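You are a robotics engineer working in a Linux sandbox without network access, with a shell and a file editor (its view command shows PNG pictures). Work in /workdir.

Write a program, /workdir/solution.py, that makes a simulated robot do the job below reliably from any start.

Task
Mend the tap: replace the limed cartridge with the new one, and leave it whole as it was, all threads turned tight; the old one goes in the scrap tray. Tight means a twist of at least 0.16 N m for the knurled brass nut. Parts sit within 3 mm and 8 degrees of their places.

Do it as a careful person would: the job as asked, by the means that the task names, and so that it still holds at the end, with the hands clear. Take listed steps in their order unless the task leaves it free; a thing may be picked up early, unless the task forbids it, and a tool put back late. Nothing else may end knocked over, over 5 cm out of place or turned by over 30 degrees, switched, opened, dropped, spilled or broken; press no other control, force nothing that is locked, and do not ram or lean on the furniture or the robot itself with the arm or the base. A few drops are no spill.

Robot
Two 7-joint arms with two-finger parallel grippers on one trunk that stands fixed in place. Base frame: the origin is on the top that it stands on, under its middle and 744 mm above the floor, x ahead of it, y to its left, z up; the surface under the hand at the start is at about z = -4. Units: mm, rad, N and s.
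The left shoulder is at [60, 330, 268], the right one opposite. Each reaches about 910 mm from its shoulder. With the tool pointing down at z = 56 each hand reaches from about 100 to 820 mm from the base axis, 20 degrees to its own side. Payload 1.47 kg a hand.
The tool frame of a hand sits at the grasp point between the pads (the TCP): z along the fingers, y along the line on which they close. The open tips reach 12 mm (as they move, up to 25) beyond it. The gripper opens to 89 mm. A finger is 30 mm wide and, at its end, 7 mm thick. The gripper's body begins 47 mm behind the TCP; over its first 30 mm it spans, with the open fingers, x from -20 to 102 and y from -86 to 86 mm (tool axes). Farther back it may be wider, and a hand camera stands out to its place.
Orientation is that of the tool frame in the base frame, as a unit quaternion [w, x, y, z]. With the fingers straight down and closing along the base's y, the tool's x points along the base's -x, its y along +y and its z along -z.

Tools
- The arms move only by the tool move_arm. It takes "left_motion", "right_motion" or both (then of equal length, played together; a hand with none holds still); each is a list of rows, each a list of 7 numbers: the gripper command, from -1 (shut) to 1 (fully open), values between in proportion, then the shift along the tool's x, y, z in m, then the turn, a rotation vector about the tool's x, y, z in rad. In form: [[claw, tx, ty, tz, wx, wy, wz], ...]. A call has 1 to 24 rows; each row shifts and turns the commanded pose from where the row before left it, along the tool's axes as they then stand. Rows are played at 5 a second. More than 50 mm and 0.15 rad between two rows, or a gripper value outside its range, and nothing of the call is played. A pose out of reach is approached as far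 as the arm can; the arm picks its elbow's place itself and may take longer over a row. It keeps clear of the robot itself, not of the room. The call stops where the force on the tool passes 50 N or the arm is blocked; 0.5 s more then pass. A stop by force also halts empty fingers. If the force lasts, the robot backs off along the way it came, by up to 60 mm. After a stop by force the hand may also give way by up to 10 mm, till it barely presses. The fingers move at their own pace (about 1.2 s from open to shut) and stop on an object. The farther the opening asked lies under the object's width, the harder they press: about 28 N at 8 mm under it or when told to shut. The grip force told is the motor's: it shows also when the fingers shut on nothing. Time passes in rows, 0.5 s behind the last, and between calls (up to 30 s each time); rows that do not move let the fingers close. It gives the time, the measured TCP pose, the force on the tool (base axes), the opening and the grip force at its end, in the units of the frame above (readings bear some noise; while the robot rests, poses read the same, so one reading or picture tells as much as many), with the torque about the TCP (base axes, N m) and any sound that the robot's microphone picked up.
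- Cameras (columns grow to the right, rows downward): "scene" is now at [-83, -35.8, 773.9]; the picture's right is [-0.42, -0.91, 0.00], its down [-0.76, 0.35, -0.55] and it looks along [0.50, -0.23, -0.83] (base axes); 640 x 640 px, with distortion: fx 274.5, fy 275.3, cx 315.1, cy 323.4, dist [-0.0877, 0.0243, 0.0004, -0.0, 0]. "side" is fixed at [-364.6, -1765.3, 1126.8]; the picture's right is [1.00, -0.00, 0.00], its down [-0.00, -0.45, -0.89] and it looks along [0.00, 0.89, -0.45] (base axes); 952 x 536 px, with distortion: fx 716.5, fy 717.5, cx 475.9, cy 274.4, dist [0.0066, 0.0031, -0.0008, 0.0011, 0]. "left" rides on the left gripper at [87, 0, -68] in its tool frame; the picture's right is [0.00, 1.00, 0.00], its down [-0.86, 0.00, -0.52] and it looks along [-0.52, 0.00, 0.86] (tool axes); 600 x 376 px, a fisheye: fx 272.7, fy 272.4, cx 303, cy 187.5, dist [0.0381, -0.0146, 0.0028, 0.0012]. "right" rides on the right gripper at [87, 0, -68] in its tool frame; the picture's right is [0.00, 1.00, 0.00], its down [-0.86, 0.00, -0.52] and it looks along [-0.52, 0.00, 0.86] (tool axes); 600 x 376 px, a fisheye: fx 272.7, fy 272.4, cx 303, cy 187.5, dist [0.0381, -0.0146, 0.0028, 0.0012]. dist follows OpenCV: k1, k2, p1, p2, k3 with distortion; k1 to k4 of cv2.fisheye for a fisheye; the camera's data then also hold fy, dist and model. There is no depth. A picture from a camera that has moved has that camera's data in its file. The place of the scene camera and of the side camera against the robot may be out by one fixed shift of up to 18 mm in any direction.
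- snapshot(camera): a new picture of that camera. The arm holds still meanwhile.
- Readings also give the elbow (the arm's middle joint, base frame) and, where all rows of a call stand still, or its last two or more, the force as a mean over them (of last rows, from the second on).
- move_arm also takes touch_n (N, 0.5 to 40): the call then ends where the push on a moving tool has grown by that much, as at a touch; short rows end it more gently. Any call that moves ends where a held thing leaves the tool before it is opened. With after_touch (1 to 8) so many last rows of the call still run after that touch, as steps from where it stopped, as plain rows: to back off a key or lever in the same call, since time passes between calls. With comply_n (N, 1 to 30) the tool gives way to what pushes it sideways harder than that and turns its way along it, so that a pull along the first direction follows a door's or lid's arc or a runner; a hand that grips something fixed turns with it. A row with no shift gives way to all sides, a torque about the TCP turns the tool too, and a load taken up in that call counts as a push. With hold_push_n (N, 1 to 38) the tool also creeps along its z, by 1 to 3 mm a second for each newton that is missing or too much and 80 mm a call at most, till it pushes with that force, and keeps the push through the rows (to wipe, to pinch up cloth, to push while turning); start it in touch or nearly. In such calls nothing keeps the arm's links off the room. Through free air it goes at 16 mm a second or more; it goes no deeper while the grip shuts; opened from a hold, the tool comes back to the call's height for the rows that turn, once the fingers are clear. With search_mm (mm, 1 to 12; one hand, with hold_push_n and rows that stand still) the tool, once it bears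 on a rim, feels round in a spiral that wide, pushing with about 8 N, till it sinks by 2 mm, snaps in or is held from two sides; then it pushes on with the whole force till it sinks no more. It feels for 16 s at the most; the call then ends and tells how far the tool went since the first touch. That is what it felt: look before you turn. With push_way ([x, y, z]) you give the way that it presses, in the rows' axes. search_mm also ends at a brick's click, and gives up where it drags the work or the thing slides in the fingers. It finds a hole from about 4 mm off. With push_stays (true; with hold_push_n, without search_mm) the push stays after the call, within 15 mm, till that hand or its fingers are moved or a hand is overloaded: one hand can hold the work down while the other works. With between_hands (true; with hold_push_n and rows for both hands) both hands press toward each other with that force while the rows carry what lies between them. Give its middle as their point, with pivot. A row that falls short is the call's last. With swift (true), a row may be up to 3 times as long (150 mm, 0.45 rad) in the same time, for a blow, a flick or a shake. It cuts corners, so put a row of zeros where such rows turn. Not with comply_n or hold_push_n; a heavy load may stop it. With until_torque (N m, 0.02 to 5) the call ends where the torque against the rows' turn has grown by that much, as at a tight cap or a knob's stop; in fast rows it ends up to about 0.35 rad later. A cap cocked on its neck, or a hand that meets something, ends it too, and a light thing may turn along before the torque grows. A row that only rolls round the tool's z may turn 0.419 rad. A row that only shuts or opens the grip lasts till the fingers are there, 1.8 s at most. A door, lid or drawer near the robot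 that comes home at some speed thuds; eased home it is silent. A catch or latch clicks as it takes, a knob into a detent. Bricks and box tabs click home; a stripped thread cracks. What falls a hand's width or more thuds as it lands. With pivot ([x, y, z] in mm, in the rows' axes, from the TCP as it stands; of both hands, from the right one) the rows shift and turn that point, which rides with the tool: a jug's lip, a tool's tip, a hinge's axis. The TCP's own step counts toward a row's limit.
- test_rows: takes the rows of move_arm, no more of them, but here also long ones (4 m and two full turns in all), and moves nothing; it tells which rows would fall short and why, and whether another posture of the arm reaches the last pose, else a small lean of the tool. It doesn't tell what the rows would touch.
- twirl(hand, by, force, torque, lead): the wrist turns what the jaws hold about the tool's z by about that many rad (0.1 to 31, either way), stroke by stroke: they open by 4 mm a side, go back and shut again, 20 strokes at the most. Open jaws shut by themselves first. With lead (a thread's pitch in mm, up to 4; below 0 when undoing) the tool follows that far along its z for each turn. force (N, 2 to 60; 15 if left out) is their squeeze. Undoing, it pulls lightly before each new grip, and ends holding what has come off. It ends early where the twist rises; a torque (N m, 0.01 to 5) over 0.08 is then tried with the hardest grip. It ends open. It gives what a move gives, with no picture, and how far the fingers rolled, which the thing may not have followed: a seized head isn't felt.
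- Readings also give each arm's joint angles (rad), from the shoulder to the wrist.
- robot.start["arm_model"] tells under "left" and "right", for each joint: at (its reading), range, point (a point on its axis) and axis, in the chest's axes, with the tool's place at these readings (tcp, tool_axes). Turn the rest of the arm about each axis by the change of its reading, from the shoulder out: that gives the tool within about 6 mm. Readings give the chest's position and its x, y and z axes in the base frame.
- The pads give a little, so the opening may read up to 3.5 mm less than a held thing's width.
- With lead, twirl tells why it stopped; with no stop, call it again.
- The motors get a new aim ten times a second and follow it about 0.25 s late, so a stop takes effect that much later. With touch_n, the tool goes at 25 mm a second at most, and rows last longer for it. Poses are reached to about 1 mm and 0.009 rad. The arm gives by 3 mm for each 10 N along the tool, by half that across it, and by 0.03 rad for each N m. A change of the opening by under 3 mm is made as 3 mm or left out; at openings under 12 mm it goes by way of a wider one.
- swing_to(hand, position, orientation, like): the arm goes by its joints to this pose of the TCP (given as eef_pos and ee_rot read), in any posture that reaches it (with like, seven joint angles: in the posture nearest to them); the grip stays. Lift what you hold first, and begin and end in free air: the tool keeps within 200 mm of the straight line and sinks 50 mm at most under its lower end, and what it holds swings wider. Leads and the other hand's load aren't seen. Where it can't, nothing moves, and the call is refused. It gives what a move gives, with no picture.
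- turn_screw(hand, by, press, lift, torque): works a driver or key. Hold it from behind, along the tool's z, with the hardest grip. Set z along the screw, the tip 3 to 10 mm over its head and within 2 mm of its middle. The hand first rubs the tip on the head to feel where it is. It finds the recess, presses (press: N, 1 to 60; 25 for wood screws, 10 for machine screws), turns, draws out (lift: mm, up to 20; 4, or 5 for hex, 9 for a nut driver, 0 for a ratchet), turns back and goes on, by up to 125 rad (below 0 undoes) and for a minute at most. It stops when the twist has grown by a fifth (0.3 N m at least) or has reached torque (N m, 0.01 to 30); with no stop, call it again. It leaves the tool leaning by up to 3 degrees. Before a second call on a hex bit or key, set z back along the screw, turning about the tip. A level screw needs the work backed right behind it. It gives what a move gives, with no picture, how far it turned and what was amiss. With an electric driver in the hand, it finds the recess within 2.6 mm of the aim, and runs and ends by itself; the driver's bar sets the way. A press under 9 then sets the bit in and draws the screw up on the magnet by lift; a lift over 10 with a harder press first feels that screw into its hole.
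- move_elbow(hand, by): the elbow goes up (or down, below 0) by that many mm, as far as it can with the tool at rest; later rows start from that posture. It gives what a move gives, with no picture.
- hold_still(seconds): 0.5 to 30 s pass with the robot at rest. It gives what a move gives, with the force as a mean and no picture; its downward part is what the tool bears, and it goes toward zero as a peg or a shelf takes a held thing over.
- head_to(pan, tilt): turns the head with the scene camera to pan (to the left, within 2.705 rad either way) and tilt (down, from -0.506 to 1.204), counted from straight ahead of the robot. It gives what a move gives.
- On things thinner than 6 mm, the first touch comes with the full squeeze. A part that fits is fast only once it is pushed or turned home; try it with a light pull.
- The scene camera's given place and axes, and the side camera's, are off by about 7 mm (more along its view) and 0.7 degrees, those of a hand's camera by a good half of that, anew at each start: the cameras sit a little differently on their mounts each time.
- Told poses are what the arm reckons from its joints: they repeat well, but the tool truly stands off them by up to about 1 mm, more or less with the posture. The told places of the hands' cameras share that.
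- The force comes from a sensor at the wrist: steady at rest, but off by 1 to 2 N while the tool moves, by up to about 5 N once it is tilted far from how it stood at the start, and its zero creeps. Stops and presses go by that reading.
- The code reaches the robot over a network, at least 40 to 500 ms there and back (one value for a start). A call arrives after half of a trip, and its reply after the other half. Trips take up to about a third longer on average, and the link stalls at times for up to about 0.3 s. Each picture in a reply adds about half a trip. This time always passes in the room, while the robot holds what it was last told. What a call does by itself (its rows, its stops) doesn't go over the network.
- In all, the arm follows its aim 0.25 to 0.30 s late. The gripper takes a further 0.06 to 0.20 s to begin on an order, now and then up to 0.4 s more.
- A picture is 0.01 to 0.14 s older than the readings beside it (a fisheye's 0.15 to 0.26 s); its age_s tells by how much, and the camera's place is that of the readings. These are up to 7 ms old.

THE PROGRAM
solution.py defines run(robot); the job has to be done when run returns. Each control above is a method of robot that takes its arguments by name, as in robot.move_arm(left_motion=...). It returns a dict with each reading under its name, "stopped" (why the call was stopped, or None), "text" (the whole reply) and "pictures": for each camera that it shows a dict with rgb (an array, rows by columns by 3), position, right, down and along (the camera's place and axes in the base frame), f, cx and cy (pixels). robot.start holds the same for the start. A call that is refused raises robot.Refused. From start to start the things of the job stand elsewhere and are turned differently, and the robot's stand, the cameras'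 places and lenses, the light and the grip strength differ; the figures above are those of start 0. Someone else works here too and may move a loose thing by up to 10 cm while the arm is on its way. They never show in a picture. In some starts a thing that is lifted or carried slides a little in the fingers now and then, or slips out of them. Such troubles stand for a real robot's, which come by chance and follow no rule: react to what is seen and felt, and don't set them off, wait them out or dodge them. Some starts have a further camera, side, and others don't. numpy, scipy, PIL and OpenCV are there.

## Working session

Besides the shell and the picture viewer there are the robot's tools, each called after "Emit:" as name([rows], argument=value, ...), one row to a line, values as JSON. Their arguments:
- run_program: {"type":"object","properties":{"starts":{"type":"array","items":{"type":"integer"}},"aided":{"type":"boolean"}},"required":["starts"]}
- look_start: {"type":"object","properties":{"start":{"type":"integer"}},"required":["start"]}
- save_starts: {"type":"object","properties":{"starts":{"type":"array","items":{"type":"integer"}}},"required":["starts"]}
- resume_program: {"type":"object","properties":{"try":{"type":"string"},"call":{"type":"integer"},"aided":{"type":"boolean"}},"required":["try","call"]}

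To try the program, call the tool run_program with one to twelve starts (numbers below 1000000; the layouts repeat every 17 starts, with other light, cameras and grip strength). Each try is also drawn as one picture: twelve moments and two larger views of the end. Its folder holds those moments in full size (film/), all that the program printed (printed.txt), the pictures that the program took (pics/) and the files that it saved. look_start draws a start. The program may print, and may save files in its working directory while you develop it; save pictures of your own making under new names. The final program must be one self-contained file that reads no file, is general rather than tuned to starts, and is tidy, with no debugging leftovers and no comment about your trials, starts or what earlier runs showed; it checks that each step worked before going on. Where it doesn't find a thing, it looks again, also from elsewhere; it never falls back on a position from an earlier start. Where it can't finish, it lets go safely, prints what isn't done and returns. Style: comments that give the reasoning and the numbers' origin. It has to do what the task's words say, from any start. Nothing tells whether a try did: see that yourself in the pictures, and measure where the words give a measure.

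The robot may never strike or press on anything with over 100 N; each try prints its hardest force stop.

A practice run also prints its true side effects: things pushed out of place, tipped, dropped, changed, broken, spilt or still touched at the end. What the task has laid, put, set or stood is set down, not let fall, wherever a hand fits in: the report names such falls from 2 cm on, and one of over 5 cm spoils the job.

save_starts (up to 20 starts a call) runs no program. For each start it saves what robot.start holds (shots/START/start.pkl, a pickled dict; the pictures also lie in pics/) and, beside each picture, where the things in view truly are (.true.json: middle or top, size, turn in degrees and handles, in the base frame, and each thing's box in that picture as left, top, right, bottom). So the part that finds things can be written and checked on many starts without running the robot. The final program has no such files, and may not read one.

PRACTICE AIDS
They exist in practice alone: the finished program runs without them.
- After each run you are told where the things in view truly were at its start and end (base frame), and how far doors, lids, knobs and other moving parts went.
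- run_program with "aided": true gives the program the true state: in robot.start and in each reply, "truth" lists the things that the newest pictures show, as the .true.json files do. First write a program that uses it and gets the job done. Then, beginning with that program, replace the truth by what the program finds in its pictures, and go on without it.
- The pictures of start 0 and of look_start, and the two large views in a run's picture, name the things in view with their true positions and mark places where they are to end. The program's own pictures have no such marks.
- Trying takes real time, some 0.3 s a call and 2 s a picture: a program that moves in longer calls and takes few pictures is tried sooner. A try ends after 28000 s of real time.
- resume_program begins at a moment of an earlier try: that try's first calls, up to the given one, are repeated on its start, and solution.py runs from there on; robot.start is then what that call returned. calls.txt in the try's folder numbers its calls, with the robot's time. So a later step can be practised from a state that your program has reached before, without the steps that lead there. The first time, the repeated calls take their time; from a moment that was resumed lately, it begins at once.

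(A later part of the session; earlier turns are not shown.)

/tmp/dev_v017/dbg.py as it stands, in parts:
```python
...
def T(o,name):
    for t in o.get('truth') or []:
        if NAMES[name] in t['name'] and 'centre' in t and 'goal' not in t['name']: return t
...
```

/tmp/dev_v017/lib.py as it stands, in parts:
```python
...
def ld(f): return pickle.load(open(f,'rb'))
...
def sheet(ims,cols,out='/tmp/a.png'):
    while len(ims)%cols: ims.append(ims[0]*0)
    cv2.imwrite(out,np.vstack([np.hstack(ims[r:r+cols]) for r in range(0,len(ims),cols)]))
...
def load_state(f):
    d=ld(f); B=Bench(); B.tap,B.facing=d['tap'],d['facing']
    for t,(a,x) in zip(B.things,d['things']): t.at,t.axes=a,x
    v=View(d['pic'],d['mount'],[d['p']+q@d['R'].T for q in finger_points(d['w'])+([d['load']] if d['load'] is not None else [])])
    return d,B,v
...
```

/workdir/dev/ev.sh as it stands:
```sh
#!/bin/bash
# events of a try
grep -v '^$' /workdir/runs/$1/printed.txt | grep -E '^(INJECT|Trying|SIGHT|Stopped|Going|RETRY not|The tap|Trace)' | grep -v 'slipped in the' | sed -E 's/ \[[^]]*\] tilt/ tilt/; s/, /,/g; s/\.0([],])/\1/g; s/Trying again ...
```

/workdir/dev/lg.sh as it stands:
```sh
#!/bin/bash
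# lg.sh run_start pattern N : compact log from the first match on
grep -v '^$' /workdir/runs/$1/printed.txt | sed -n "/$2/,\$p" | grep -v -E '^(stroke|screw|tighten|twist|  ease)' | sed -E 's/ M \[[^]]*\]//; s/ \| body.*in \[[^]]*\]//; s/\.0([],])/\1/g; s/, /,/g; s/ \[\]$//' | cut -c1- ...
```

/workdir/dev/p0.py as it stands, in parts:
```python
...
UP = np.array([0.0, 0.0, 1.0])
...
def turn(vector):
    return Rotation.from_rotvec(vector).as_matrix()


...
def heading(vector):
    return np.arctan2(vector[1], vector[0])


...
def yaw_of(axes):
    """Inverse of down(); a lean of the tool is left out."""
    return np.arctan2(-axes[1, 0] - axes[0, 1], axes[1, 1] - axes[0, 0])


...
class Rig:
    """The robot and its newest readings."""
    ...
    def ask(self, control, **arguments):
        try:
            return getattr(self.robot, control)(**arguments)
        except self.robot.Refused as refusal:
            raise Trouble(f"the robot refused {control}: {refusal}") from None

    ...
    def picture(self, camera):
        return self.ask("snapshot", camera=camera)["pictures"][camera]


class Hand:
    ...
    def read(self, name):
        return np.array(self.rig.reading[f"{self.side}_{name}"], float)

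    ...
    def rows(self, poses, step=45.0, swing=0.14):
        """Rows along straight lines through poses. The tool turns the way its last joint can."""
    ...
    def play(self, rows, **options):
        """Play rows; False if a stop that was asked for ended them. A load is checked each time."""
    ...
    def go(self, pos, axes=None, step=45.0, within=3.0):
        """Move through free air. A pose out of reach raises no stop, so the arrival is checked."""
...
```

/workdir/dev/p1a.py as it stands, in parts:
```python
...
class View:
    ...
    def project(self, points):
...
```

```bash
cd /workdir && for s in 9 3 8 10 16 5; do echo == $s; dev/ev.sh 028_start$s | sed -E 's/ err \[([^]]*)\] truetilt/ [\1]/; s/ dyaw.*//' | uniq | head -34; done
```

```text
== 9
INJECT lever [37,139,88]
  s lever pic 11 0.66 tilt 13 [1.9,-0.7,0.5] 13
INJECT ring [-80,200,66]
  s ring pic 18 0.77 tilt 0 [1,-0.5,1.1] 0
INJECT limed [-10,-26,139]
  s limed pic 22 0.35 tilt 90 [229.9,-28.6,-99.4] 68
  s limed pic 26 0.42 tilt 61 [-169.3,-200.7,-73.3] 68
  s limed pic 30 0.43 tilt 0 [-22.8,-18,3.9] 68
  s limed pic 34 0.32 tilt 0 [-24.3,-14.8,-0.7] 68
the limed is nowhere to be seen.
  s limed pic 38 0.38 tilt 90 [237.8,-23.3,-99.4] 68
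  s limed pic 42 0.43 tilt 62 [-174.6,-205.2,-76.5] 68
  s limed pic 46 0.33 tilt 90 [-121.3,60.1,-87.4] 68
  s limed pic 50 0.42 tilt 31 [-24.5,-13.8,15.2] 68
the limed is nowhere to be seen.
  s limed pic 54 0.34 tilt 90 [-102.3,69.9,-87.4] 68
  s limed pic 58 0.42 tilt 103 [-182.5,-212.5,-82.6] 68
  s limed pic 62 0.39 tilt 37 [-27.9,-23.7,17.2] 68
  s limed pic 66 0.42 tilt 32 [-25.2,-14.3,16.3] 68
the limed is nowhere to be seen.
  s limed pic 70 0.39 tilt 42 [-30.6,-25.6,18.2] 68
  s limed pic 74 0.42 tilt 64 [-178.3,-207.4,-79.4] 68
  s limed pic 78 0.42 tilt 41 [-30.1,-18.8,14.2] 68
  s limed pic 82 0.33 tilt 130 [218.7,79.5,-77.3] 68
the limed is nowhere to be seen.
  s limed pic 86 0.35 tilt 59 [-209.4,-198.7,-88.8] 68
  s limed pic 90 0.44 tilt 113 [-190.7,-219.9,-87.7] 68
  s limed pic 94 0.50 tilt 90 [-379.4,-486.9,-99.4] 68
the hand can't get at the limed.
  s limed pic 98 0.34 tilt 90 [-712.9,-220.7,-99.4] 68
  s limed pic 102 0.41 tilt 90 [-180.9,-204,-87.4] 68
  s limed pic 106 0.42 tilt 27 [-25.4,-15.6,16.4] 68
Going on although the limed is nowhere to be seen.
INJECT new [78,-51,157]
== 3
INJECT lever [18,71,180]
  s lever pic 10 0.45 tilt 99 [0.6,-0.4,1.8] 90
  s lever pic 15 0.58 tilt 90 [0,0.5,1.1] 90
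INJECT lever [66,152,142]
  s lever pic 20 0.56 tilt 90 [0.6,0,1.1] 90
  s lever pic 25 0.62 tilt 90 [0.2,0.1,1.1] 90
  s lever pic 30 0.59 tilt 90 [1,0.5,1.1] 90
  s lever pic 35 0.61 tilt 13 [0.2,0.4,0.4] 13
INJECT cover [-41,160,184]
  s cover pic 39 0.46 tilt 90 [-0.7,-0.4,-1] 90
INJECT cover [-35,145,197]
  s cover pic 43 0.43 tilt 90 [0.4,0.7,-1] 90
  s cover pic 48 0.62 tilt 0 [0.5,0.3,0.5] 0
INJECT nut [60,120,113]
  s nut pic 53 0.73 tilt 0 [0.6,-0.4,0.5] 0
INJECT limed [-22,-92,139]
  s limed pic 58 0.47 tilt 90 [2.9,-25.4,0.5] 90
the hand met something on its way.
  s limed pic 62 0.70 tilt 90 [-0.1,-0,0.5] 90
the robot refused move_arm: 1.0360766629086808 is not a number from -1 to 1.
  s limed pic 68 0.48 tilt 90 [-21.7,-14,0.5] 90
the limed is not in the tray.
  s limed pic 72 0.47 tilt 0 [-18.5,-16.2,24.7] 90
INJECT new [101,-63,102]
  s new pic 78 0.65 tilt 0 [0.3,-0.2,0.7] 0
INJECT new [40,-25,158]
  s new pic 84 0.76 tilt 90 [0.2,-0.5,0.5] 90
the left arm does not reach [335.  57.  54.].
the left arm was stopped: stopped in row 1 (left hand): the force on the tool passed its limit at 115 N (the readings are from aft
the left arm does not reach [335.  57.  54.].
  s new pic 92 0.76 tilt 90 [1.1,-0.5,1.5] 90
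  s new pic 97 0.68 tilt 0 [0.2,-0.2,0.7] 0
INJECT ring [0,-0,185]
  s ring pic 105 0.57 tilt 0 [-0,0.2,1.1] 1
== 8
INJECT ring [-81,198,111]
  s ring pic 14 0.75 tilt 0 [0.2,-0,0.5] 0
INJECT limed [-0,-1,138]
the hand met something on its way.
Stopped: the hand met something on its way.
== 10
INJECT new [-0,-0,153]
INJECT cover [43,154,212]
  s cover pic 24 0.44 tilt 90 [-1.8,2.9,-2.3] 90
  s cover pic 29 0.39 tilt 90 [-2,0.4,-1.3] 90
  s cover pic 33 0.46 tilt 90 [-0.9,1.2,-1.3] 90
RETRY not bare
  s lever pic 38 0.60 tilt 13 [-2,-0.7,0.1] 13
RETRY not bare
  s lever pic 43 0.59 tilt 13 [-2,-1.1,0.1] 13
RETRY not bare
  s lever pic 48 0.58 tilt 13 [-2,-0.5,0.1] 13
the right arm does not reach [247.  98. 213.].
the right arm does not reach [248.  98. 212.].
Stopped: the right arm does not reach [248.  98. 212.].
Stopped: the right arm does not reach [248.  98. 300.].
== 16
INJECT lever [-4,139,87]
  s lever pic 11 0.66 tilt 13 [-0.4,-0.1,0.7] 13
  s cover pic 15 0.72 tilt 0 [0,0.5,0.8] 0
INJECT ring [79,-119,111]
  s ring pic 21 0.79 tilt 0 [-0.5,0.3,0.3] 0
INJECT limed [-19,-88,139]
  s limed pic 25 0.75 tilt 90 [0.4,0.3,0.8] 90
the robot refused move_arm: 1.0405862457722659 is not a number from -1 to 1.
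  s limed pic 31 0.80 tilt 90 [-0.3,-0.3,0.8] 90
  s limed pic 35 0.80 tilt 90 [0.1,-0.2,0.8] 90
INJECT new [72,-198,159]
  s new pic 41 0.78 tilt 90 [-0.2,0.7,0.8] 90
  s new pic 45 0.79 tilt 90 [-0,0.8,0.8] 90
INJECT new [71,-156,137]
  s new pic 49 0.68 tilt 0 [-0.2,-0.5,1] 0
INJECT ring [-0,-1,196]
  s ring pic 57 0.65 tilt 0 [-0.2,0.6,0.5] 1
INJECT cover [63,221,202]
  s cover pic 65 0.29 tilt 90 [49.8,-244.8,-3.7] 158
  s cover pic 69 0.32 tilt 90 [43.4,-156.2,-3.7] 158
  s cover pic 73 0.26 tilt 0 [-148.2,-237.9,71.4] 158
the cover is nowhere to be seen.
  s cover pic 77 0.30 tilt 90 [-336.6,-150.3,-3.7] 158
  s cover pic 81 0.31 tilt 0 [-149.9,-234.5,69.3] 158
  s cover pic 85 0.34 tilt 45 [-403.5,-178,-20.9] 158
the cover is nowhere to be seen.
  s cover pic 89 0.29 tilt 90 [44.8,-155.7,-3.7] 158
  s cover pic 93 0.32 tilt 90 [43.8,-157.2,-3.7] 158
  s cover pic 97 0.32 tilt 90 [-385.4,-181.3,-3.7] 158
the cover is nowhere to be seen.
  s cover pic 101 0.31 tilt 90 [-304.9,142.4,-3.7] 158
  s cover pic 105 0.31 tilt 0 [-150.1,-235.2,68.3] 158
  s cover pic 109 0.34 tilt 46 [-397,-180.8,-15.6] 158
the cover is nowhere to be seen.
== 5
INJECT lever [58,124,115]
  s lever pic 11 0.70 tilt 13 [-0.3,-0.6,-0.2] 13
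INJECT nut [-60,119,85]
  s nut pic 17 0.73 tilt 0 [0.1,-0,-0.1] 0
INJECT limed [-39,-164,139]
  s limed pic 22 0.73 tilt 80 [0.5,-1.4,0.5] 79
the fingers did not get hold of the limed.
  s limed pic 26 0.73 tilt 84 [0.5,-1.5,-0.3] 80
the fingers did not get hold of the limed.
  s limed pic 30 0.74 tilt 83 [0.5,-1.7,0.7] 80
the fingers did not get hold of the limed.
  s limed pic 34 0.78 tilt 90 [-0.2,-0.8,-0.1] 90
the fingers did not get hold of the limed.
  s limed pic 38 0.79 tilt 90 [-1,-0.5,0.9] 90
the fingers did not get hold of the limed.
  s limed pic 42 0.78 tilt 90 [-0.8,-0.9,0.9] 90
Going on although the fingers did not get hold of the limed.
INJECT new [121,-94,131]
  s new pic 48 0.62 tilt 0 [-0.8,-1,0.1] 0
INJECT new [68,-101,136]
  s new pic 52 0.75 tilt 90 [0.6,-0.4,-0.1] 90
  s new pic 57 0.75 tilt 90 [0.1,-0.9,-0.1] 90
  s new pic 62 0.71 tilt 0 [-0.2,-0.8,0.1] 0
INJECT lever [9,15,194]
  s lever pic 76 0.59 tilt 94 [0.2,-0.4,1.4] 90
  s lever pic 80 0.60 tilt 90 [0.4,0.3,3.5] 90
  s lever pic 85 0.63 tilt 90 [0,0.4,0.5] 90
  s lever pic 90 0.70 tilt 13 [0.1,-0.2,-0.2] 13
  s scrap tray pic 98 0.78 tilt 0 [-0.6,0.2,0.4] 0
  s limed pic 102 0.77 tilt 90 [-0.9,-1,-0.1] 90
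The tap is mended and whole,and the limed is in the scrap tray.
```

```bash
cd /workdir && dev/lg.sh 028_start3 'INJECT new cartridge .40' 16 330 | tail -13; echo; dev/lg.sh 028_start8 'INJECT limed' 16 200; echo; dev/lg.sh 028_start10 'INJECT cover' 26 170 | grep -v 'SIGHT lever'
```

```text
SIGHT new cartridge pic 84 merit 0.76 [396.9,45.2,23.5] tilt 90 err [0.2,-0.5,0.5] truetilt 90
take t 1013.5 l [392.2,29.5,42.1] yaw 74 F [-0.1,0.2,0.3] w 29.6  | new cartridge [386,8,23] y164.0 t90 in [13.2,0.1,26.3]
off t 1016.0 l [392.1,29.1,140.3] yaw 74 F [-0.1,0.4,-1.1] w 29.6  | new cartridge [386,8,121] y164.0 t90 in [12.8,0.1,26.3]
Trying again: the left arm does not reach [335.  57.  54.].
RETRY t 1027.9 l [319.2,61.1,44.4] yaw 134 F [-12.2,4.2,-9.1] w 29.6  | new cartridge [335,46,24] y-134.0 t92 in [13.1,-0.5,26.9]
Trying again: the left arm was stopped: stopped in row 1 (left hand): the force on the tool passed its limit at 115 N (the readings are from after the stop); the commanded pose is now the measured one.
RETRY t 1041.8 l [292.5,36.3,47.4] yaw 130 F [2.2,-3.5,5.1] w 29.6  | new cartridge [305,23,34] y-140.0 t88 in [12,-1.1,19.2] ['stops so far: 2,the hardest at 115 N','stopped in row 1 (left hand): the force on the tool passed its limit at 115 N (the reading']
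Trying again: the left arm does not reach [335.  57.  54.].
RETRY t 1057.0 l [324,62.4,44.6] yaw 135 F [-15.9,5.6,-15.2] w 29.2  | new cartridge [337,50,32] y-135.0 t89 in [12.2,-0.5,18.3] ['stops so far: 2,the hardest at 115 N']
down t 1074.1 l [345.1,56,37.3] yaw 171 F [0.1,-0.5,0.4] w 29.2  | new cartridge [360,54,24] y-100.0 t87 in [8.6,-0.3,18.2] ['stops so far: 3,the hardest at 184 N']
SIGHT new cartridge pic 92 merit 0.76 [322.3,59,23.5] tilt 90 err [1.1,-0.5,1.5] truetilt 90
take t 1114.8 l [349.8,55.7,37.8] yaw 172 F [0.1,0.3,0.1] w 29.2  | new cartridge [361,55,22] y-98.0 t90 in [14.1,-0.9,13.3] ['stops so far: 3,the hardest at 184 N']
off t 1117.3 l [350.1,55.3,137] yaw 172 F [0.1,0,-0.1] w 29.2  | new cartridge [361,54,122] y-98.0 t90 in [13.7,-0.2,12.5] ['stops so far: 3,the hardest at 184 N']

INJECT limed cartridge [-0,-1,138]
Trying again: the limed cartridge slipped in the fingers.
RETRY t 305.3 r [267.9,-192.2,146.5] yaw -77 F [1.5,0.8,2] w 24.0  | limed cartridge [265,-190,127] y-133.0 t6 in [2.7,-2.4,19.5]
Trying again: the limed cartridge slipped in the fingers.
RETRY t 310.7 r [268.1,-192,147.3] yaw -77 F [0.7,-0.8,-1.7] w 17.9  | limed cartridge [268,-190,126] y-133.0 t3 in [1.9,0.3,21.3]
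off t 315.9 r [268,-191.7,152.2] yaw -77 F [-0.2,-0.4,-1] w 17.9  | limed cartridge [268,-190,131] y-133.0 t3 in [1.6,0.4,21.2]
still scrap tray pic 15 merit 0.75 [213.9,-355.1,8] tilt 0 err [-2.1,-0.1,0.5] truetilt 0
Trying again: the hand met something on its way.
RETRY t 328.4 r [226.7,-355.9,85.6] yaw 170 F [-0.4,-0.2,-0.6] w 17.9  | limed cartridge [222,-355,65] y113.0 t21 in [2,-0.1,21.1]
still scrap tray pic 16 merit 0.76 [214,-354.9,8] tilt 0 err [-2,0.1,0.5] truetilt 0
Trying again: the hand met something on its way.
RETRY t 340.9 r [225.9,-355.8,84.8] yaw 170 F [-0.2,0,-1] w 17.9  | limed cartridge [221,-355,64] y113.0 t22 in [2,0,21.3]
still scrap tray pic 17 merit 0.76 [214,-355.2,8] tilt 0 err [-2,-0.2,0.5] truetilt 0
Trying again: the hand met something on its way.
RETRY t 353.8 r [226.3,-356.1,85.1] yaw 171 F [-0.2,-0.3,-1.2] w 17.9  | limed cartridge [221,-355,65] y113.0 t24 in [1.3,-0.2,20.8]
still scrap tray pic 18 merit 0.76 [214.2,-355,8] tilt 0 err [-1.8,0,0.5] truetilt 0

INJECT cover [43,154,212]
Trying again: the cover slipped in the fingers.
RETRY t 650.1 r [264.1,63,220] yaw -6 F [0.1,0,-0.2] w 0.0  | cover [327,122,36] y-79.0 t90 in [-57.1,66.7,183.3]
SIGHT cover pic 24 merit 0.44 [303.8,120,33.7] tilt 90 err [-1.8,2.9,-2.3] truetilt 90
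take t 693.4 r [328.1,125.6,46] yaw 13 F [0.1,-0.1,0.2] w 53.5  | cover [326,125,35] y-77.0 t90 in [2.1,-0.2,11]
off t 696.9 r [327.7,125.9,226.2] yaw 13 F [-0.2,0.1,-0.5] w 53.5  | cover [326,125,215] y-77.0 t90 in [1.8,-0.6,11.2]
down t 710.0 r [279.6,130.3,46.2] yaw 9 F [0.1,0.1,1] w 53.5  | cover [278,130,35] y-81.0 t90 in [1.7,-0.1,11.2]
SIGHT cover pic 29 merit 0.39 [297.8,133.9,33.7] tilt 90 err [-2,0.4,-1.3] truetilt 90
SIGHT cover pic 33 merit 0.46 [255.5,127.1,33.7] tilt 90 err [-0.9,1.2,-1.3] truetilt 90
take t 764.2 r [280.3,131.9,44.9] yaw -169 F [-0.3,0,0.5] w 53.5  | cover [277,132,35] y-79.0 t90 in [-3.3,-0.7,9.9]
off t 767.6 r [281,130.7,224.4] yaw -169 F [-0.2,0.1,-0.2] w 53.5  | cover [278,131,214] y-79.0 t90 in [-2.9,-0.9,10.4]
RETRY not bare
RETRY not bare
RETRY not bare
down t 891.1 r [290.2,93.1,46.7] yaw 172 F [-0.3,-0.2,0.7] w 53.5  | cover [299,92,39] y-111.0 t24 in [-3.5,-0,11.2]
Trying again: the right arm does not reach [247.  98. 213.].
RETRY t 899.4 r [248,98.4,147.9] yaw 173 F [-0.5,0.1,0.2] w 88.8  | cover [287,93,30] y-112.0 t0 in [-91.9,0.1,83.7]
Trying again: the right arm does not reach [248.  98. 212.].
RETRY t 905.1 r [248,98.4,147.9] yaw 173 F [-0.3,0.4,0.4] w 88.8  | cover [287,93,30] y-112.0 t0 in [-91.9,0.1,83.7]
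Trying again: the right arm does not reach [248.  98. 212.].
RETRY t 910.8 r [248,98.4,147.9] yaw 173 F [-0.5,0.2,0.4] w 88.8  | cover [287,93,30] y-112.0 t0 in [-91.9,0.1,83.7]
Trying again: the right arm does not reach [248.  98. 212.].
RETRY t 916.5 r [248,98.4,147.9] yaw 173 F [-0.5,0.2,0.6] w 88.8  | cover [287,93,30] y-112.0 t0 in [-91.9,0.1,83.7]
```

```bash
cd /workdir && awk '$2>1005 && $2<1045' runs/028_start3/calls.txt | tr '\n' ';'; echo; awk '$2>872 && $2<900' runs/028_start10/calls.txt | tr '\n' ';'; ls runs/028_start3/film runs/028_start10/film | tr '\n' ' '; cat dev/stub.py | head -20
```

```text
505 1010.0 s move_arm;506 1011.0 s move_arm;507 1011.9 s move_arm;508 1013.5 s move_arm;509 1014.5 s move_arm;510 1016.0 s move_arm;511 1017.1 s test_rows;512 1019.4 s move_arm;513 1019.6 s snapshot;514 1020.7 s move_arm;515 1024.5 s move_arm;516 1025.7 s move_arm;517 1026.9 s move_arm;518 1027.9 s move_arm;519 1029.0 s hold_still;520 1030.0 s test_rows;521 1032.2 s move_arm;522 1033.4 s move_arm;523 1033.6 s snapshot;524 1034.7 s move_arm;525 1038.5 s move_arm;526 1039.6 s move_arm;527 1040.5 s move_arm;528 1041.8 s move_arm;529 1044.5 s hold_still;
451 881.2 s move_arm;452 883.5 s move_arm;453 887.4 s move_arm;454 888.5 s move_arm;455 891.1 s move_arm;456 892.6 s move_arm;457 894.1 s move_arm;458 895.7 s move_arm;459 897.2 s move_arm;460 898.3 s move_arm;461 899.4 s move_arm;runs/028_start10/film: 00_0s.png 01_36s.png 02_83s.png 03_109s.png 04_154s.png 05_214s.png 06_299s.png 07_414s.png 08_577s.png 09_682s.png 10_801s.png 11_931s.png  runs/028_start3/film: 00_0s.png 01_33s.png 02_102s.png 03_162s.png 04_238s.png 05_382s.png 06_528s.png 07_819s.png 08_961s.png 09_1124s.png 10_1385s.png 11_1577s.png def survey(s):
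    st=s.rig.robot.start; c=T(st,'cover'); tap=np.array(c['centre'])-UP*92; a=np.radians(c['yaw']+90)
    s.bench=B=Bench(tap,a,[s.lever,s.cover,s.nut,s.ring,s.limed,s.new])
    s.hand,s.other=sorted([s.hand,s.other],key=lambda h:max(h.span(B.place(u,0)) for u in (-170,170))); h=s.hand
    s.rest(s.other); sg=np.sign(h.twist()); q=[]
    for tw,z in ((2.0,330),(0.7,200),(-0.6,280),(-1.9,200)):
        h.go(tap+UP*z,s.tap_axes(sg*tw)); q.append(h.snap('cal'))
    g=lambda n:flat(next(T(o,n) for o in q+[st] if T(o,n))['centre'])+UP*tap[2]
    B.tray=g('tray'); s.new.at=g('new cartridge'); s.lever.way=a+np.pi
    h.grip(0); h.go(tap+UP*180,s.lever_axes(a)); h.touch_down(20); h.say('REF'); B.tap[2]=h.pos[2]-144.5-tip_reach(0)
Job.survey=survey
def find(s,part):
    t=T(s.hand.snap('find_'+part.name),part.name)
    if t is None: raise Trouble('not seen')
    at=flat(t['centre'])+UP*s.bench.tap[2]; part.tilt=0
    if part is s.lever:
        part.way=np.radians(t['yaw']-90); part.tilt=np.radians(t['tilt']); at+=-level(part.way)*(29.5+(2 if t['tilt']>8 else 0))+UP*16*np.sin(part.tilt)
    print('FOUND',part.name,'moved',norm(at-part.at).round(0),'tilt',t['tilt'],s.rig.reading['time']); part.at=at
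Job.find=find
def find_tray(s):
```

View /workdir/runs/028_start3/film.png

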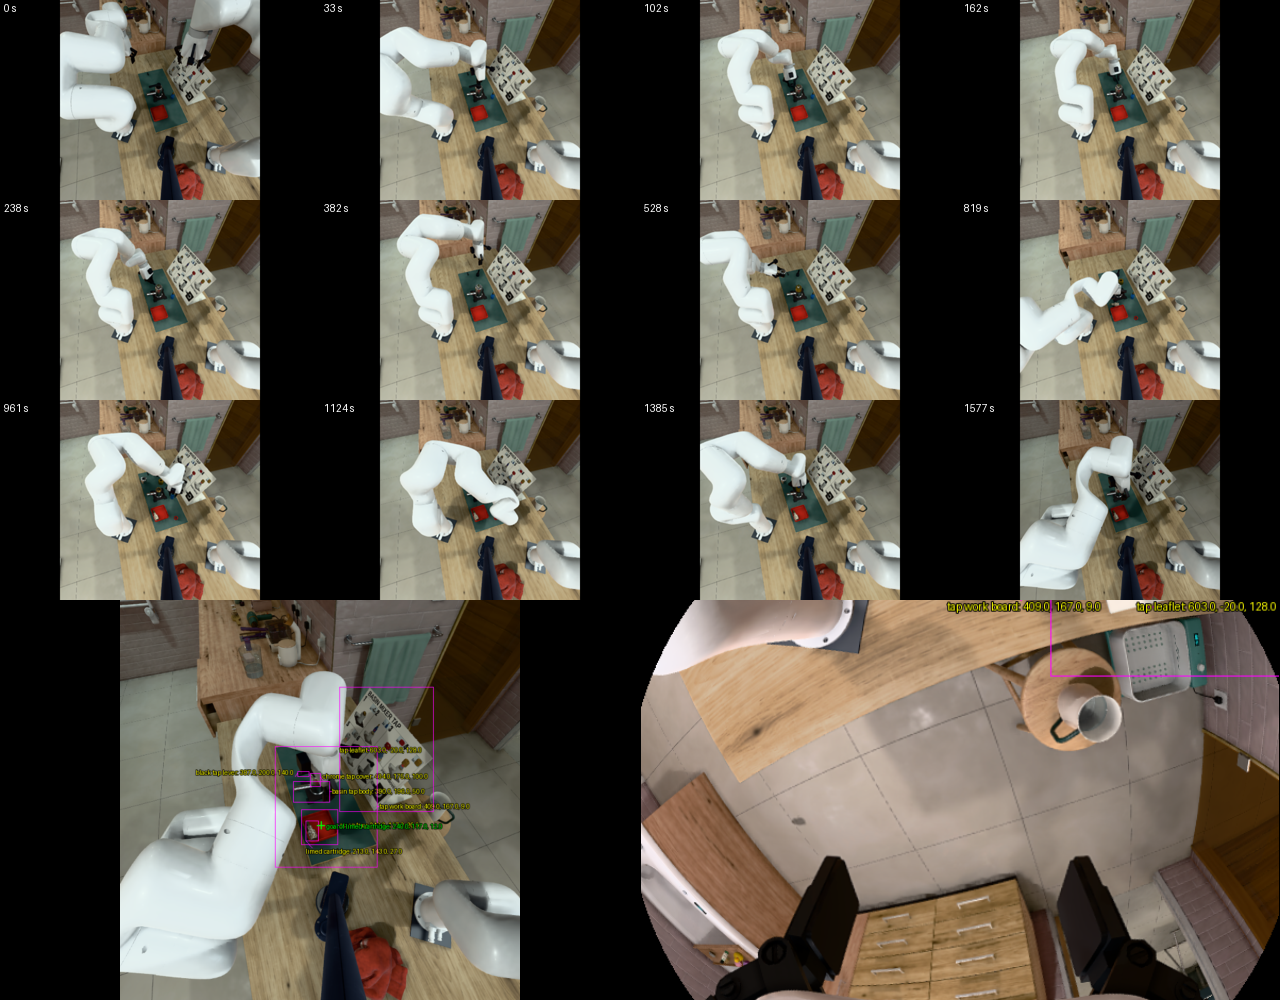

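```bash
cd /workdir && python - <<'E'
exec(open('dev/lib.py').read())
for i in (85,86,87,88):
    d=ld(f'runs/028_start3/{i:03d}.pkl'); print(i,d['p'],d['R'][:,2],np.degrees(yaw_of(d['R'])),np.degrees(heading(np.array([60,330,0])-d['p'])))
m=ld('shots/3/start.pkl')['arm_model']['left']; print(m.keys() if hasattr(m,'keys') else m); print([j['range'] for j in m['joints']])
E
cat > /tmp/diag.py <<'E'
def run(robot):
    rig=Rig(robot); h=Hand(rig,'left'); h.claw=-1.0
    def p(t): print(t,h.pos,round(np.degrees(yaw_of(h.axes))),h.read('joint angles'),h.read('elbow'),h.force,rig.reading.get('stopped'),[l for l in rig.reading['text'].split('\n') if not l.startswith(('left','right','chest','head','time'))])
    p('start'); axes=h.axes; pos=np.array([335,57,54.])
    h.go(pos+UP*73,axes,step=25); p('go')
    print(rig.ask('test_rows',left_motion=h.rows([(pos,axes)],10))['text'][:400])
    h.play(h.rows([(pos,axes)],10),touch_n=7); p('creep')
    rig.picture('scene')
    h.play(h.rows([(pos,axes)],45),touch_n=30); p('go')
    rig.picture('scene')
E
cat dev/p0.py /tmp/diag.py > solution.py
```

```text
85 [334.7  57.5 139.7] [ 0.27 -0.27 -0.92] 135.55110196801118 135.23035459752802
86 [303.7  34.9 140.2] [ 0.25 -0.3  -0.92] 129.64131181165905 129.5506352123496
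87 [335.1  57.  140.4] [ 0.28 -0.27 -0.92] 135.3986816321006 135.21952298525966
88 [344.8  55.2 139.8] [ 0.39 -0.05 -0.92] 171.8037610085968 136.02376129126594
dict_keys(['at', 'range', 'point', 'axis', 'slides', 'tcp', 'tool_axes'])Traceback (most recent call last):
  File "<stdin>", line 4, in <module>
KeyError: 'joints'
```

Emit:
resume_program(try="028_start3", call=512, aided=true)

```text
start 3: the program ran to its end; ended at 1026 s after 6 calls; force stops 0; side effects: tp cartridge is still touched; picture: runs/029_start3/film.png
truly, at the start (base frame, mm): new cartridge middle [410.0, 58.0, 47.0], turned 126.0 degrees; chrome tap cover middle [403.0, 175.0, 100.0], turned -145.0 degrees; black tap lever middle [386.0, 199.0, 140.0], turned -145.0 degrees; scrap tray top [239.0, 122.0, 12.0], turned -145.0 degrees; basin tap body middle [389.0, 196.0, 50.0], turned -145.0 degrees; tap leaflet middle [603.0, -20.0, 128.0], turned -142.0 degrees; tap work board middle [409.0, 167.0, 9.0], turned -145.0 degrees; scrap tray middle [239.0, 122.0, 20.0], turned -145.0 degrees
truly, at the end (base frame, mm): new cartridge middle [351.0, 42.0, 35.0], turned -134.0 degrees; red pressure ring middle [241.0, -11.0, 13.0], turned -142.0 degrees; knurled brass nut middle [535.0, 193.0, 26.0], turned -17.0 degrees; chrome tap cover middle [504.0, 346.0, 30.0], turned 101.0 degrees; black tap lever middle [640.0, 250.0, 17.0], turned 96.0 degrees; limed cartridge middle [213.0, 143.0, 27.0], turned 128.0 degrees; scrap tray top [240.0, 117.0, 12.0], turned -143.0 degrees; scrap tray middle [240.0, 117.0, 20.0], turned -143.0 degrees; basin tap body middle [389.0, 196.0, 50.0], turned -145.0 degrees; tap work board middle [409.0, 167.0, 9.0], turned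 -145.0 degrees; tap leaflet middle [603.0, -20.0, 128.0], turned -142.0 degrees
start [334.7  57.4 139.8] 136 [ 0.972 -0.351 -0.236  2.822 -0.239  0.271  0.176] [ 40.1 380.  561.1] [-0.8 -0.6 -1. ] None []
go [335.5  55.9 127.6] 136 [ 0.972 -0.302 -0.237  2.829 -0.239  0.215  0.176] [ 48.8 368.9 563.1] [-0.7 -0.3 -0.8] None []
every row is in reach
creep [334.3  57.6  53.6] 135 [ 0.901  0.009 -0.192  2.855 -0.276 -0.12   0.211] [101.1 293.9 561.2] [-0.6 -0.5 -0.9] None []
go [335.1  56.4  54.8] 135 [ 0.906  0.005 -0.194  2.852 -0.267 -0.115  0.208] [101.1 293.9 561.2] [-0.7 -0.6 -0.9] None []
```

```bash
cd /workdir && python - <<'E'
exec(open('dev/lib.py').read())
m=ld('shots/3/start.pkl')['arm_model']['left']
P=np.array(m['point'],float);A=np.array(m['axis'],float);q0=np.array(m['at']);print(m['range'])
def fk(q):
    p=P.copy();a=A.copy();t=np.array(m['tcp'],float);X=np.array(m['tool_axes'],float)
    for i in range(7):
        Rm=turn(a[i]*(q[i]-q0[i])); c=p[i].copy(); p[i+1:]=(p[i+1:]-c)@Rm.T+c; a[i+1:]=a[i+1:]@Rm.T; t=Rm@(t-c)+c; X=X@Rm.T
    return p,a,t,X
p,a,t,X=fk(np.zeros(7)); print(np.c_[p,a],t,X)
for lam in (0,0.4,-0.4):
  for z in (30,130,220):
    o=[]
    for span in (200,250,280,320,360,400,500,600,700):
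        def f(x):
            p,a,t,X=fk([0,x[0],0,x[1],0,np.pi-lam-x[0]-x[1],0]); return [t[0]-60-span,t[2]+268-z]
        x=least_squares(f,[0.3,2]).x; o.append(f'{span}:{np.pi-lam-x.sum():.2f}/{x[1]:.2f}')
    print(lam,z,*o)
E
```

```text
[[-3.05433, 3.05433], [-2.02458, 2.05949], [-3.05433, 3.05433], [-0.05236, 3.15905], [-3.05433, 3.05433], [-1.65806, 3.10669], [-3.05433, 3.05433]]
[[ 60.   330.     0.     0.     0.    -1.  ]
 [ 60.   330.     0.    -0.     1.     0.  ]
 [ 60.01 329.97 293.     0.     0.    -1.  ]
 [112.5  329.96 293.01  -0.     1.     0.  ]
 [ 34.92 329.98 635.5    0.     0.    -1.  ]
 [ 34.92 329.98 635.5    0.     1.    -0.  ]
 [-41.05 329.98 732.55   0.    -0.    -1.  ]] [-41.06 329.98 882.35] [[-1. -0. -0.]
 [ 0. -1.  0.]
 [-0.  0.  1.]]
0 30 200:0.46/3.19 250:0.39/3.02 280:0.38/2.92 320:0.40/2.79 360:0.43/2.65 400:0.47/2.51 500:0.60/2.12 600:0.79/1.67 700:1.11/0.96
0 130 200:1.06/3.05 250:0.90/2.92 280:0.84/2.83 320:0.80/2.71 360:0.78/2.58 400:0.78/2.44 500:0.86/2.07 600:1.01/1.61 700:1.32/0.84
0 220 200:1.37/2.82 250:1.23/2.72 280:1.17/2.65 320:1.11/2.54 360:1.08/2.42 400:1.06/2.30 500:1.10/1.94 600:1.23/1.46 700:1.66/0.40
0.4 30 200:0.08/3.54 250:-0.34/3.31 280:-0.34/3.20 320:-0.31/3.07 360:-0.27/2.94 400:-0.22/2.81 500:-0.07/2.46 600:0.11/2.08 700:0.33/1.61
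0.4 130 200:1.39/3.41 250:0.67/3.27 280:0.46/3.18 320:0.31/3.05 360:0.24/2.93 400:0.21/2.80 500:0.23/2.45 600:0.34/2.07 700:0.52/1.60
0.4 220 200:1.30/3.09 250:1.00/3.03 280:0.86/2.98 320:0.71/2.89 360:0.62/2.78 400:0.56/2.67 500:0.51/2.35 600:0.57/1.98 700:0.72/1.50
-0.4 30 200:0.83/2.85 250:0.86/2.67 280:0.88/2.57 320:0.92/2.42 360:0.97/2.27 400:1.03/2.11 500:1.22/1.65 600:1.54/0.93 700:1.77/0.40
-0.4 130 200:1.25/2.75 250:1.22/2.59 280:1.21/2.49 320:1.22/2.35 360:1.25/2.21 400:1.29/2.05 500:1.43/1.58 600:1.76/0.78 700:1.91/0.40
-0.4 220 200:1.57/2.57 250:1.51/2.43 280:1.50/2.34 320:1.49/2.20 360:1.50/2.06 400:1.53/1.91 500:1.66/1.42 600:2.07/0.40 700:2.03/0.40
```

```bash
cd /workdir && cat > dev/chain.sh <<'E'
grep -v '^$' runs/$1/printed.txt | grep -E "^(take|down|SIGHT|INJECT).* $2" | sed -E 's/^(take|down).* w ([0-9.]+) .* t([0-9]+) in (\[[^]]*\]).*/\1:w\2,t\3/; s/^SIGHT.*truetilt ([0-9]+).*/=>\1;/; s/^INJECT.*/INJ/; s/down:w[0-9.]+,/down:/' | tr '\n' ' '; echo
E
for s in 3 5 7 12; do bash dev/chain.sh 028_start$s lever; done; for s in 5 7 12 16; do bash dev/chain.sh 028_start$s new; done; dev/lg.sh 028_start5 'INJECT limed' 22 170 | grep take;  dev/lg.sh 028_start9 'INJECT new' 80 200 | grep -E 'stop|Trying|TOUCH' | awk '!/TOUCH/ || n++<1' | cut -c1-260 | head -12
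```

```text
take:w31.9,t0 INJ =>90; take:w24.8,t90 down:t87 =>90; take:w10.1,t90 INJ =>90; take:w10.1,t90 down:t90 =>90; take:w10.1,t90 down:t90 =>90; take:w10.1,t90 down:t30 =>13; take:w31.9,t13 
take:w32.0,t0 INJ =>13; take:w32.0,t13 INJ =>90; =>90; take:w10.1,t90 down:t90 =>90; take:w10.1,t90 down:t41 =>13; take:w32.0,t13 
take:w32.0,t0 INJ =>21; take:w33.3,t13 down:t9 =>13; take:w32.0,t13 
take:w31.9,t0 down:t13 take:w31.9,t13 
=>0; take:w18.0,t1 INJ =>0; take:w29.5,t0 INJ =>90; take:w78.5,t90 down:t90 =>90; take:w29.5,t90 down:t16 =>0; take:w17.6,t1 take:w17.6,t1 
=>0; take:w17.9,t1 INJ =>90; take:w32.0,t90 INJ =>90; take:w29.6,t90 down:t21 =>0; take:w17.9,t1 take:w17.9,t1 
=>0; take:w17.9,t0 INJ =>60; take:w30.0,t60 INJ =>90; take:w78.4,t90 down:t90 =>90; take:w29.1,t90 down:t15 =>0; take:w17.9,t1 take:w17.9,t1 
=>0; take:w17.6,t1 take:w17.6,t1 INJ =>90; take:w34.0,t90 =>90; take:w32.0,t90 INJ =>0; take:w17.3,t0 take:w17.3,t0 
take t 378.8 r [306.5,-202.4,51.3] yaw -169 F [0.6,-2.7,14.7] w 66.2  | limed cartridge [303,-197,37] y-171.0 t75 in [-2.5,-1.3,15.4]
take t 426.6 r [312.4,-192.8,50.9] yaw -167 F [0.1,-5.8,10.1] w 67.0  | limed cartridge [303,-187,36] y-168.0 t78 in [-8,-2.7,16.5]
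take t 478.8 r [322.3,-183.8,53.1] yaw 7 F [0.1,1.3,4] w 3.2  | limed cartridge [321,-160,32] y-85.0 t90 in [-18.4,18.9,17.9]
take t 533.7 r [329.6,-128.5,46.3] yaw -87 F [6.7,-4.4,3.4] w 60.8  | limed cartridge [311,-129,28] y93.0 t90 in [0.5,-12.5,22.9]
take t 588.1 r [312.7,-123,45.1] yaw -87 F [-1,-0.3,3.8] w 61.6  | limed cartridge [295,-133,28] y95.0 t90 in [-8.9,-12.4,21.8]
Trying again: the new cartridge slipped in the fingers.
Trying again: the new cartridge slipped in the fingers.
Trying again: the left arm was stopped: stopped in row 1 (left hand): the force on the tool passed its limit at 74 N (the readings are from after the stop); the commanded pose is now the measured one.
RETRY t 972.7 l [423.3,186.7,170.5] yaw -156 F [-0.8,-2.1,0.5] w 18.1  | new cartridge [422,187,145] y-93.0 t27 in [-0.7,-1,25.5] ['stops so far: 1,the hardest at 74 N','stopped in row 1 (left hand): 
off t 976.6 l [423.1,187.2,173.1] yaw -156 F [0.2,0,-0.5] w 18.1  | new cartridge [423,188,148] y-93.0 t26 in [0.4,-1,25.1] ['stops so far: 1,the hardest at 74 N']
down t 986.3 l [323.6,54.1,70.2] yaw -159 F [-0.1,-0.3,0.9] w 18.1  | new cartridge [324,55,45] y-96.0 t25 in [0.5,-0.6,25.2] ['stops so far: 1,the hardest at 74 N']
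take t 1024.5 l [306.4,47.5,65.5] yaw 120 F [0.2,-0.1,0.7] w 18.1  | new cartridge [306,49,43] y-99.0 t1 in [-1.4,-0.4,22.5] ['stops so far: 1,the hardest at 74 N']
take t 1031.4 l [306.9,48,65.2] yaw -150 F [-0.2,-0.2,0.3] w 17.7  | new cartridge [307,49,43] y-99.0 t1 in [0.6,-0.8,22.2] ['stops so far: 1,the hardest at 74 N']
over t 1037.6 l [425.6,191.7,164] yaw -122 F [-6.5,-12.3,10.6] w 17.3  | new cartridge [425,193,140] y-75.0 t21 in [0.6,-1.4,24] ['stops so far: 1,the hardest at 74 N']
TOUCH new cartridge gap 37.5 off [0. 0. 0.] t 1043.0 l [422.4,189.6,162.6] yaw -123 F [2.2,3.5,-4.8] w 17.3  | new cartridge [422,190,138] y-75.0 t24 in [0.4,-0.7,24.6] ['stops so far: 1,the hardest a
Trying again: the new cartridge is not to be felt on the tap.
RETRY t 1064.6 l [425.2,192,164.9] yaw -168 F [0,-0.3,0.2] w 0.0  | new cartridge [384,191,51] y-55.0 t0 in [-40.1,-9.8,113.9] ['stops so far: 1,the hardest at 74 N']
```

```bash
cd /workdir && cat > /tmp/t7.py <<'E'
exec(open('/workdir/dev/lib.py').read())
ims=[]
for run,a,nm in (('028_start10',24,'cover'),('028_start10',29,'cover'),('028_start3',43,'cover'),('028_start16',65,'cover'),('028_start9',22,'limed cartridge'),('027_start15',22,'limed cartridge')):
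    for i in range(a-3,a+1):
        d,B,v=load_state(f'runs/{run}/{i:03d}.pkl'); t=T(d,nm) or t
        c=np.int32(np.clip(v.project(np.array(t['centre'])),60,[540,316]))-60
        ims.append(cv2.resize(np.ascontiguousarray(v.picture['rgb'][c[1]:c[1]+120,c[0]:c[0]+120,::-1]),None,fx=1.3,fy=1.3)[::-1,::-1])
sheet(ims,8)
E
python /tmp/t7.py
```

```text
(no output)
```

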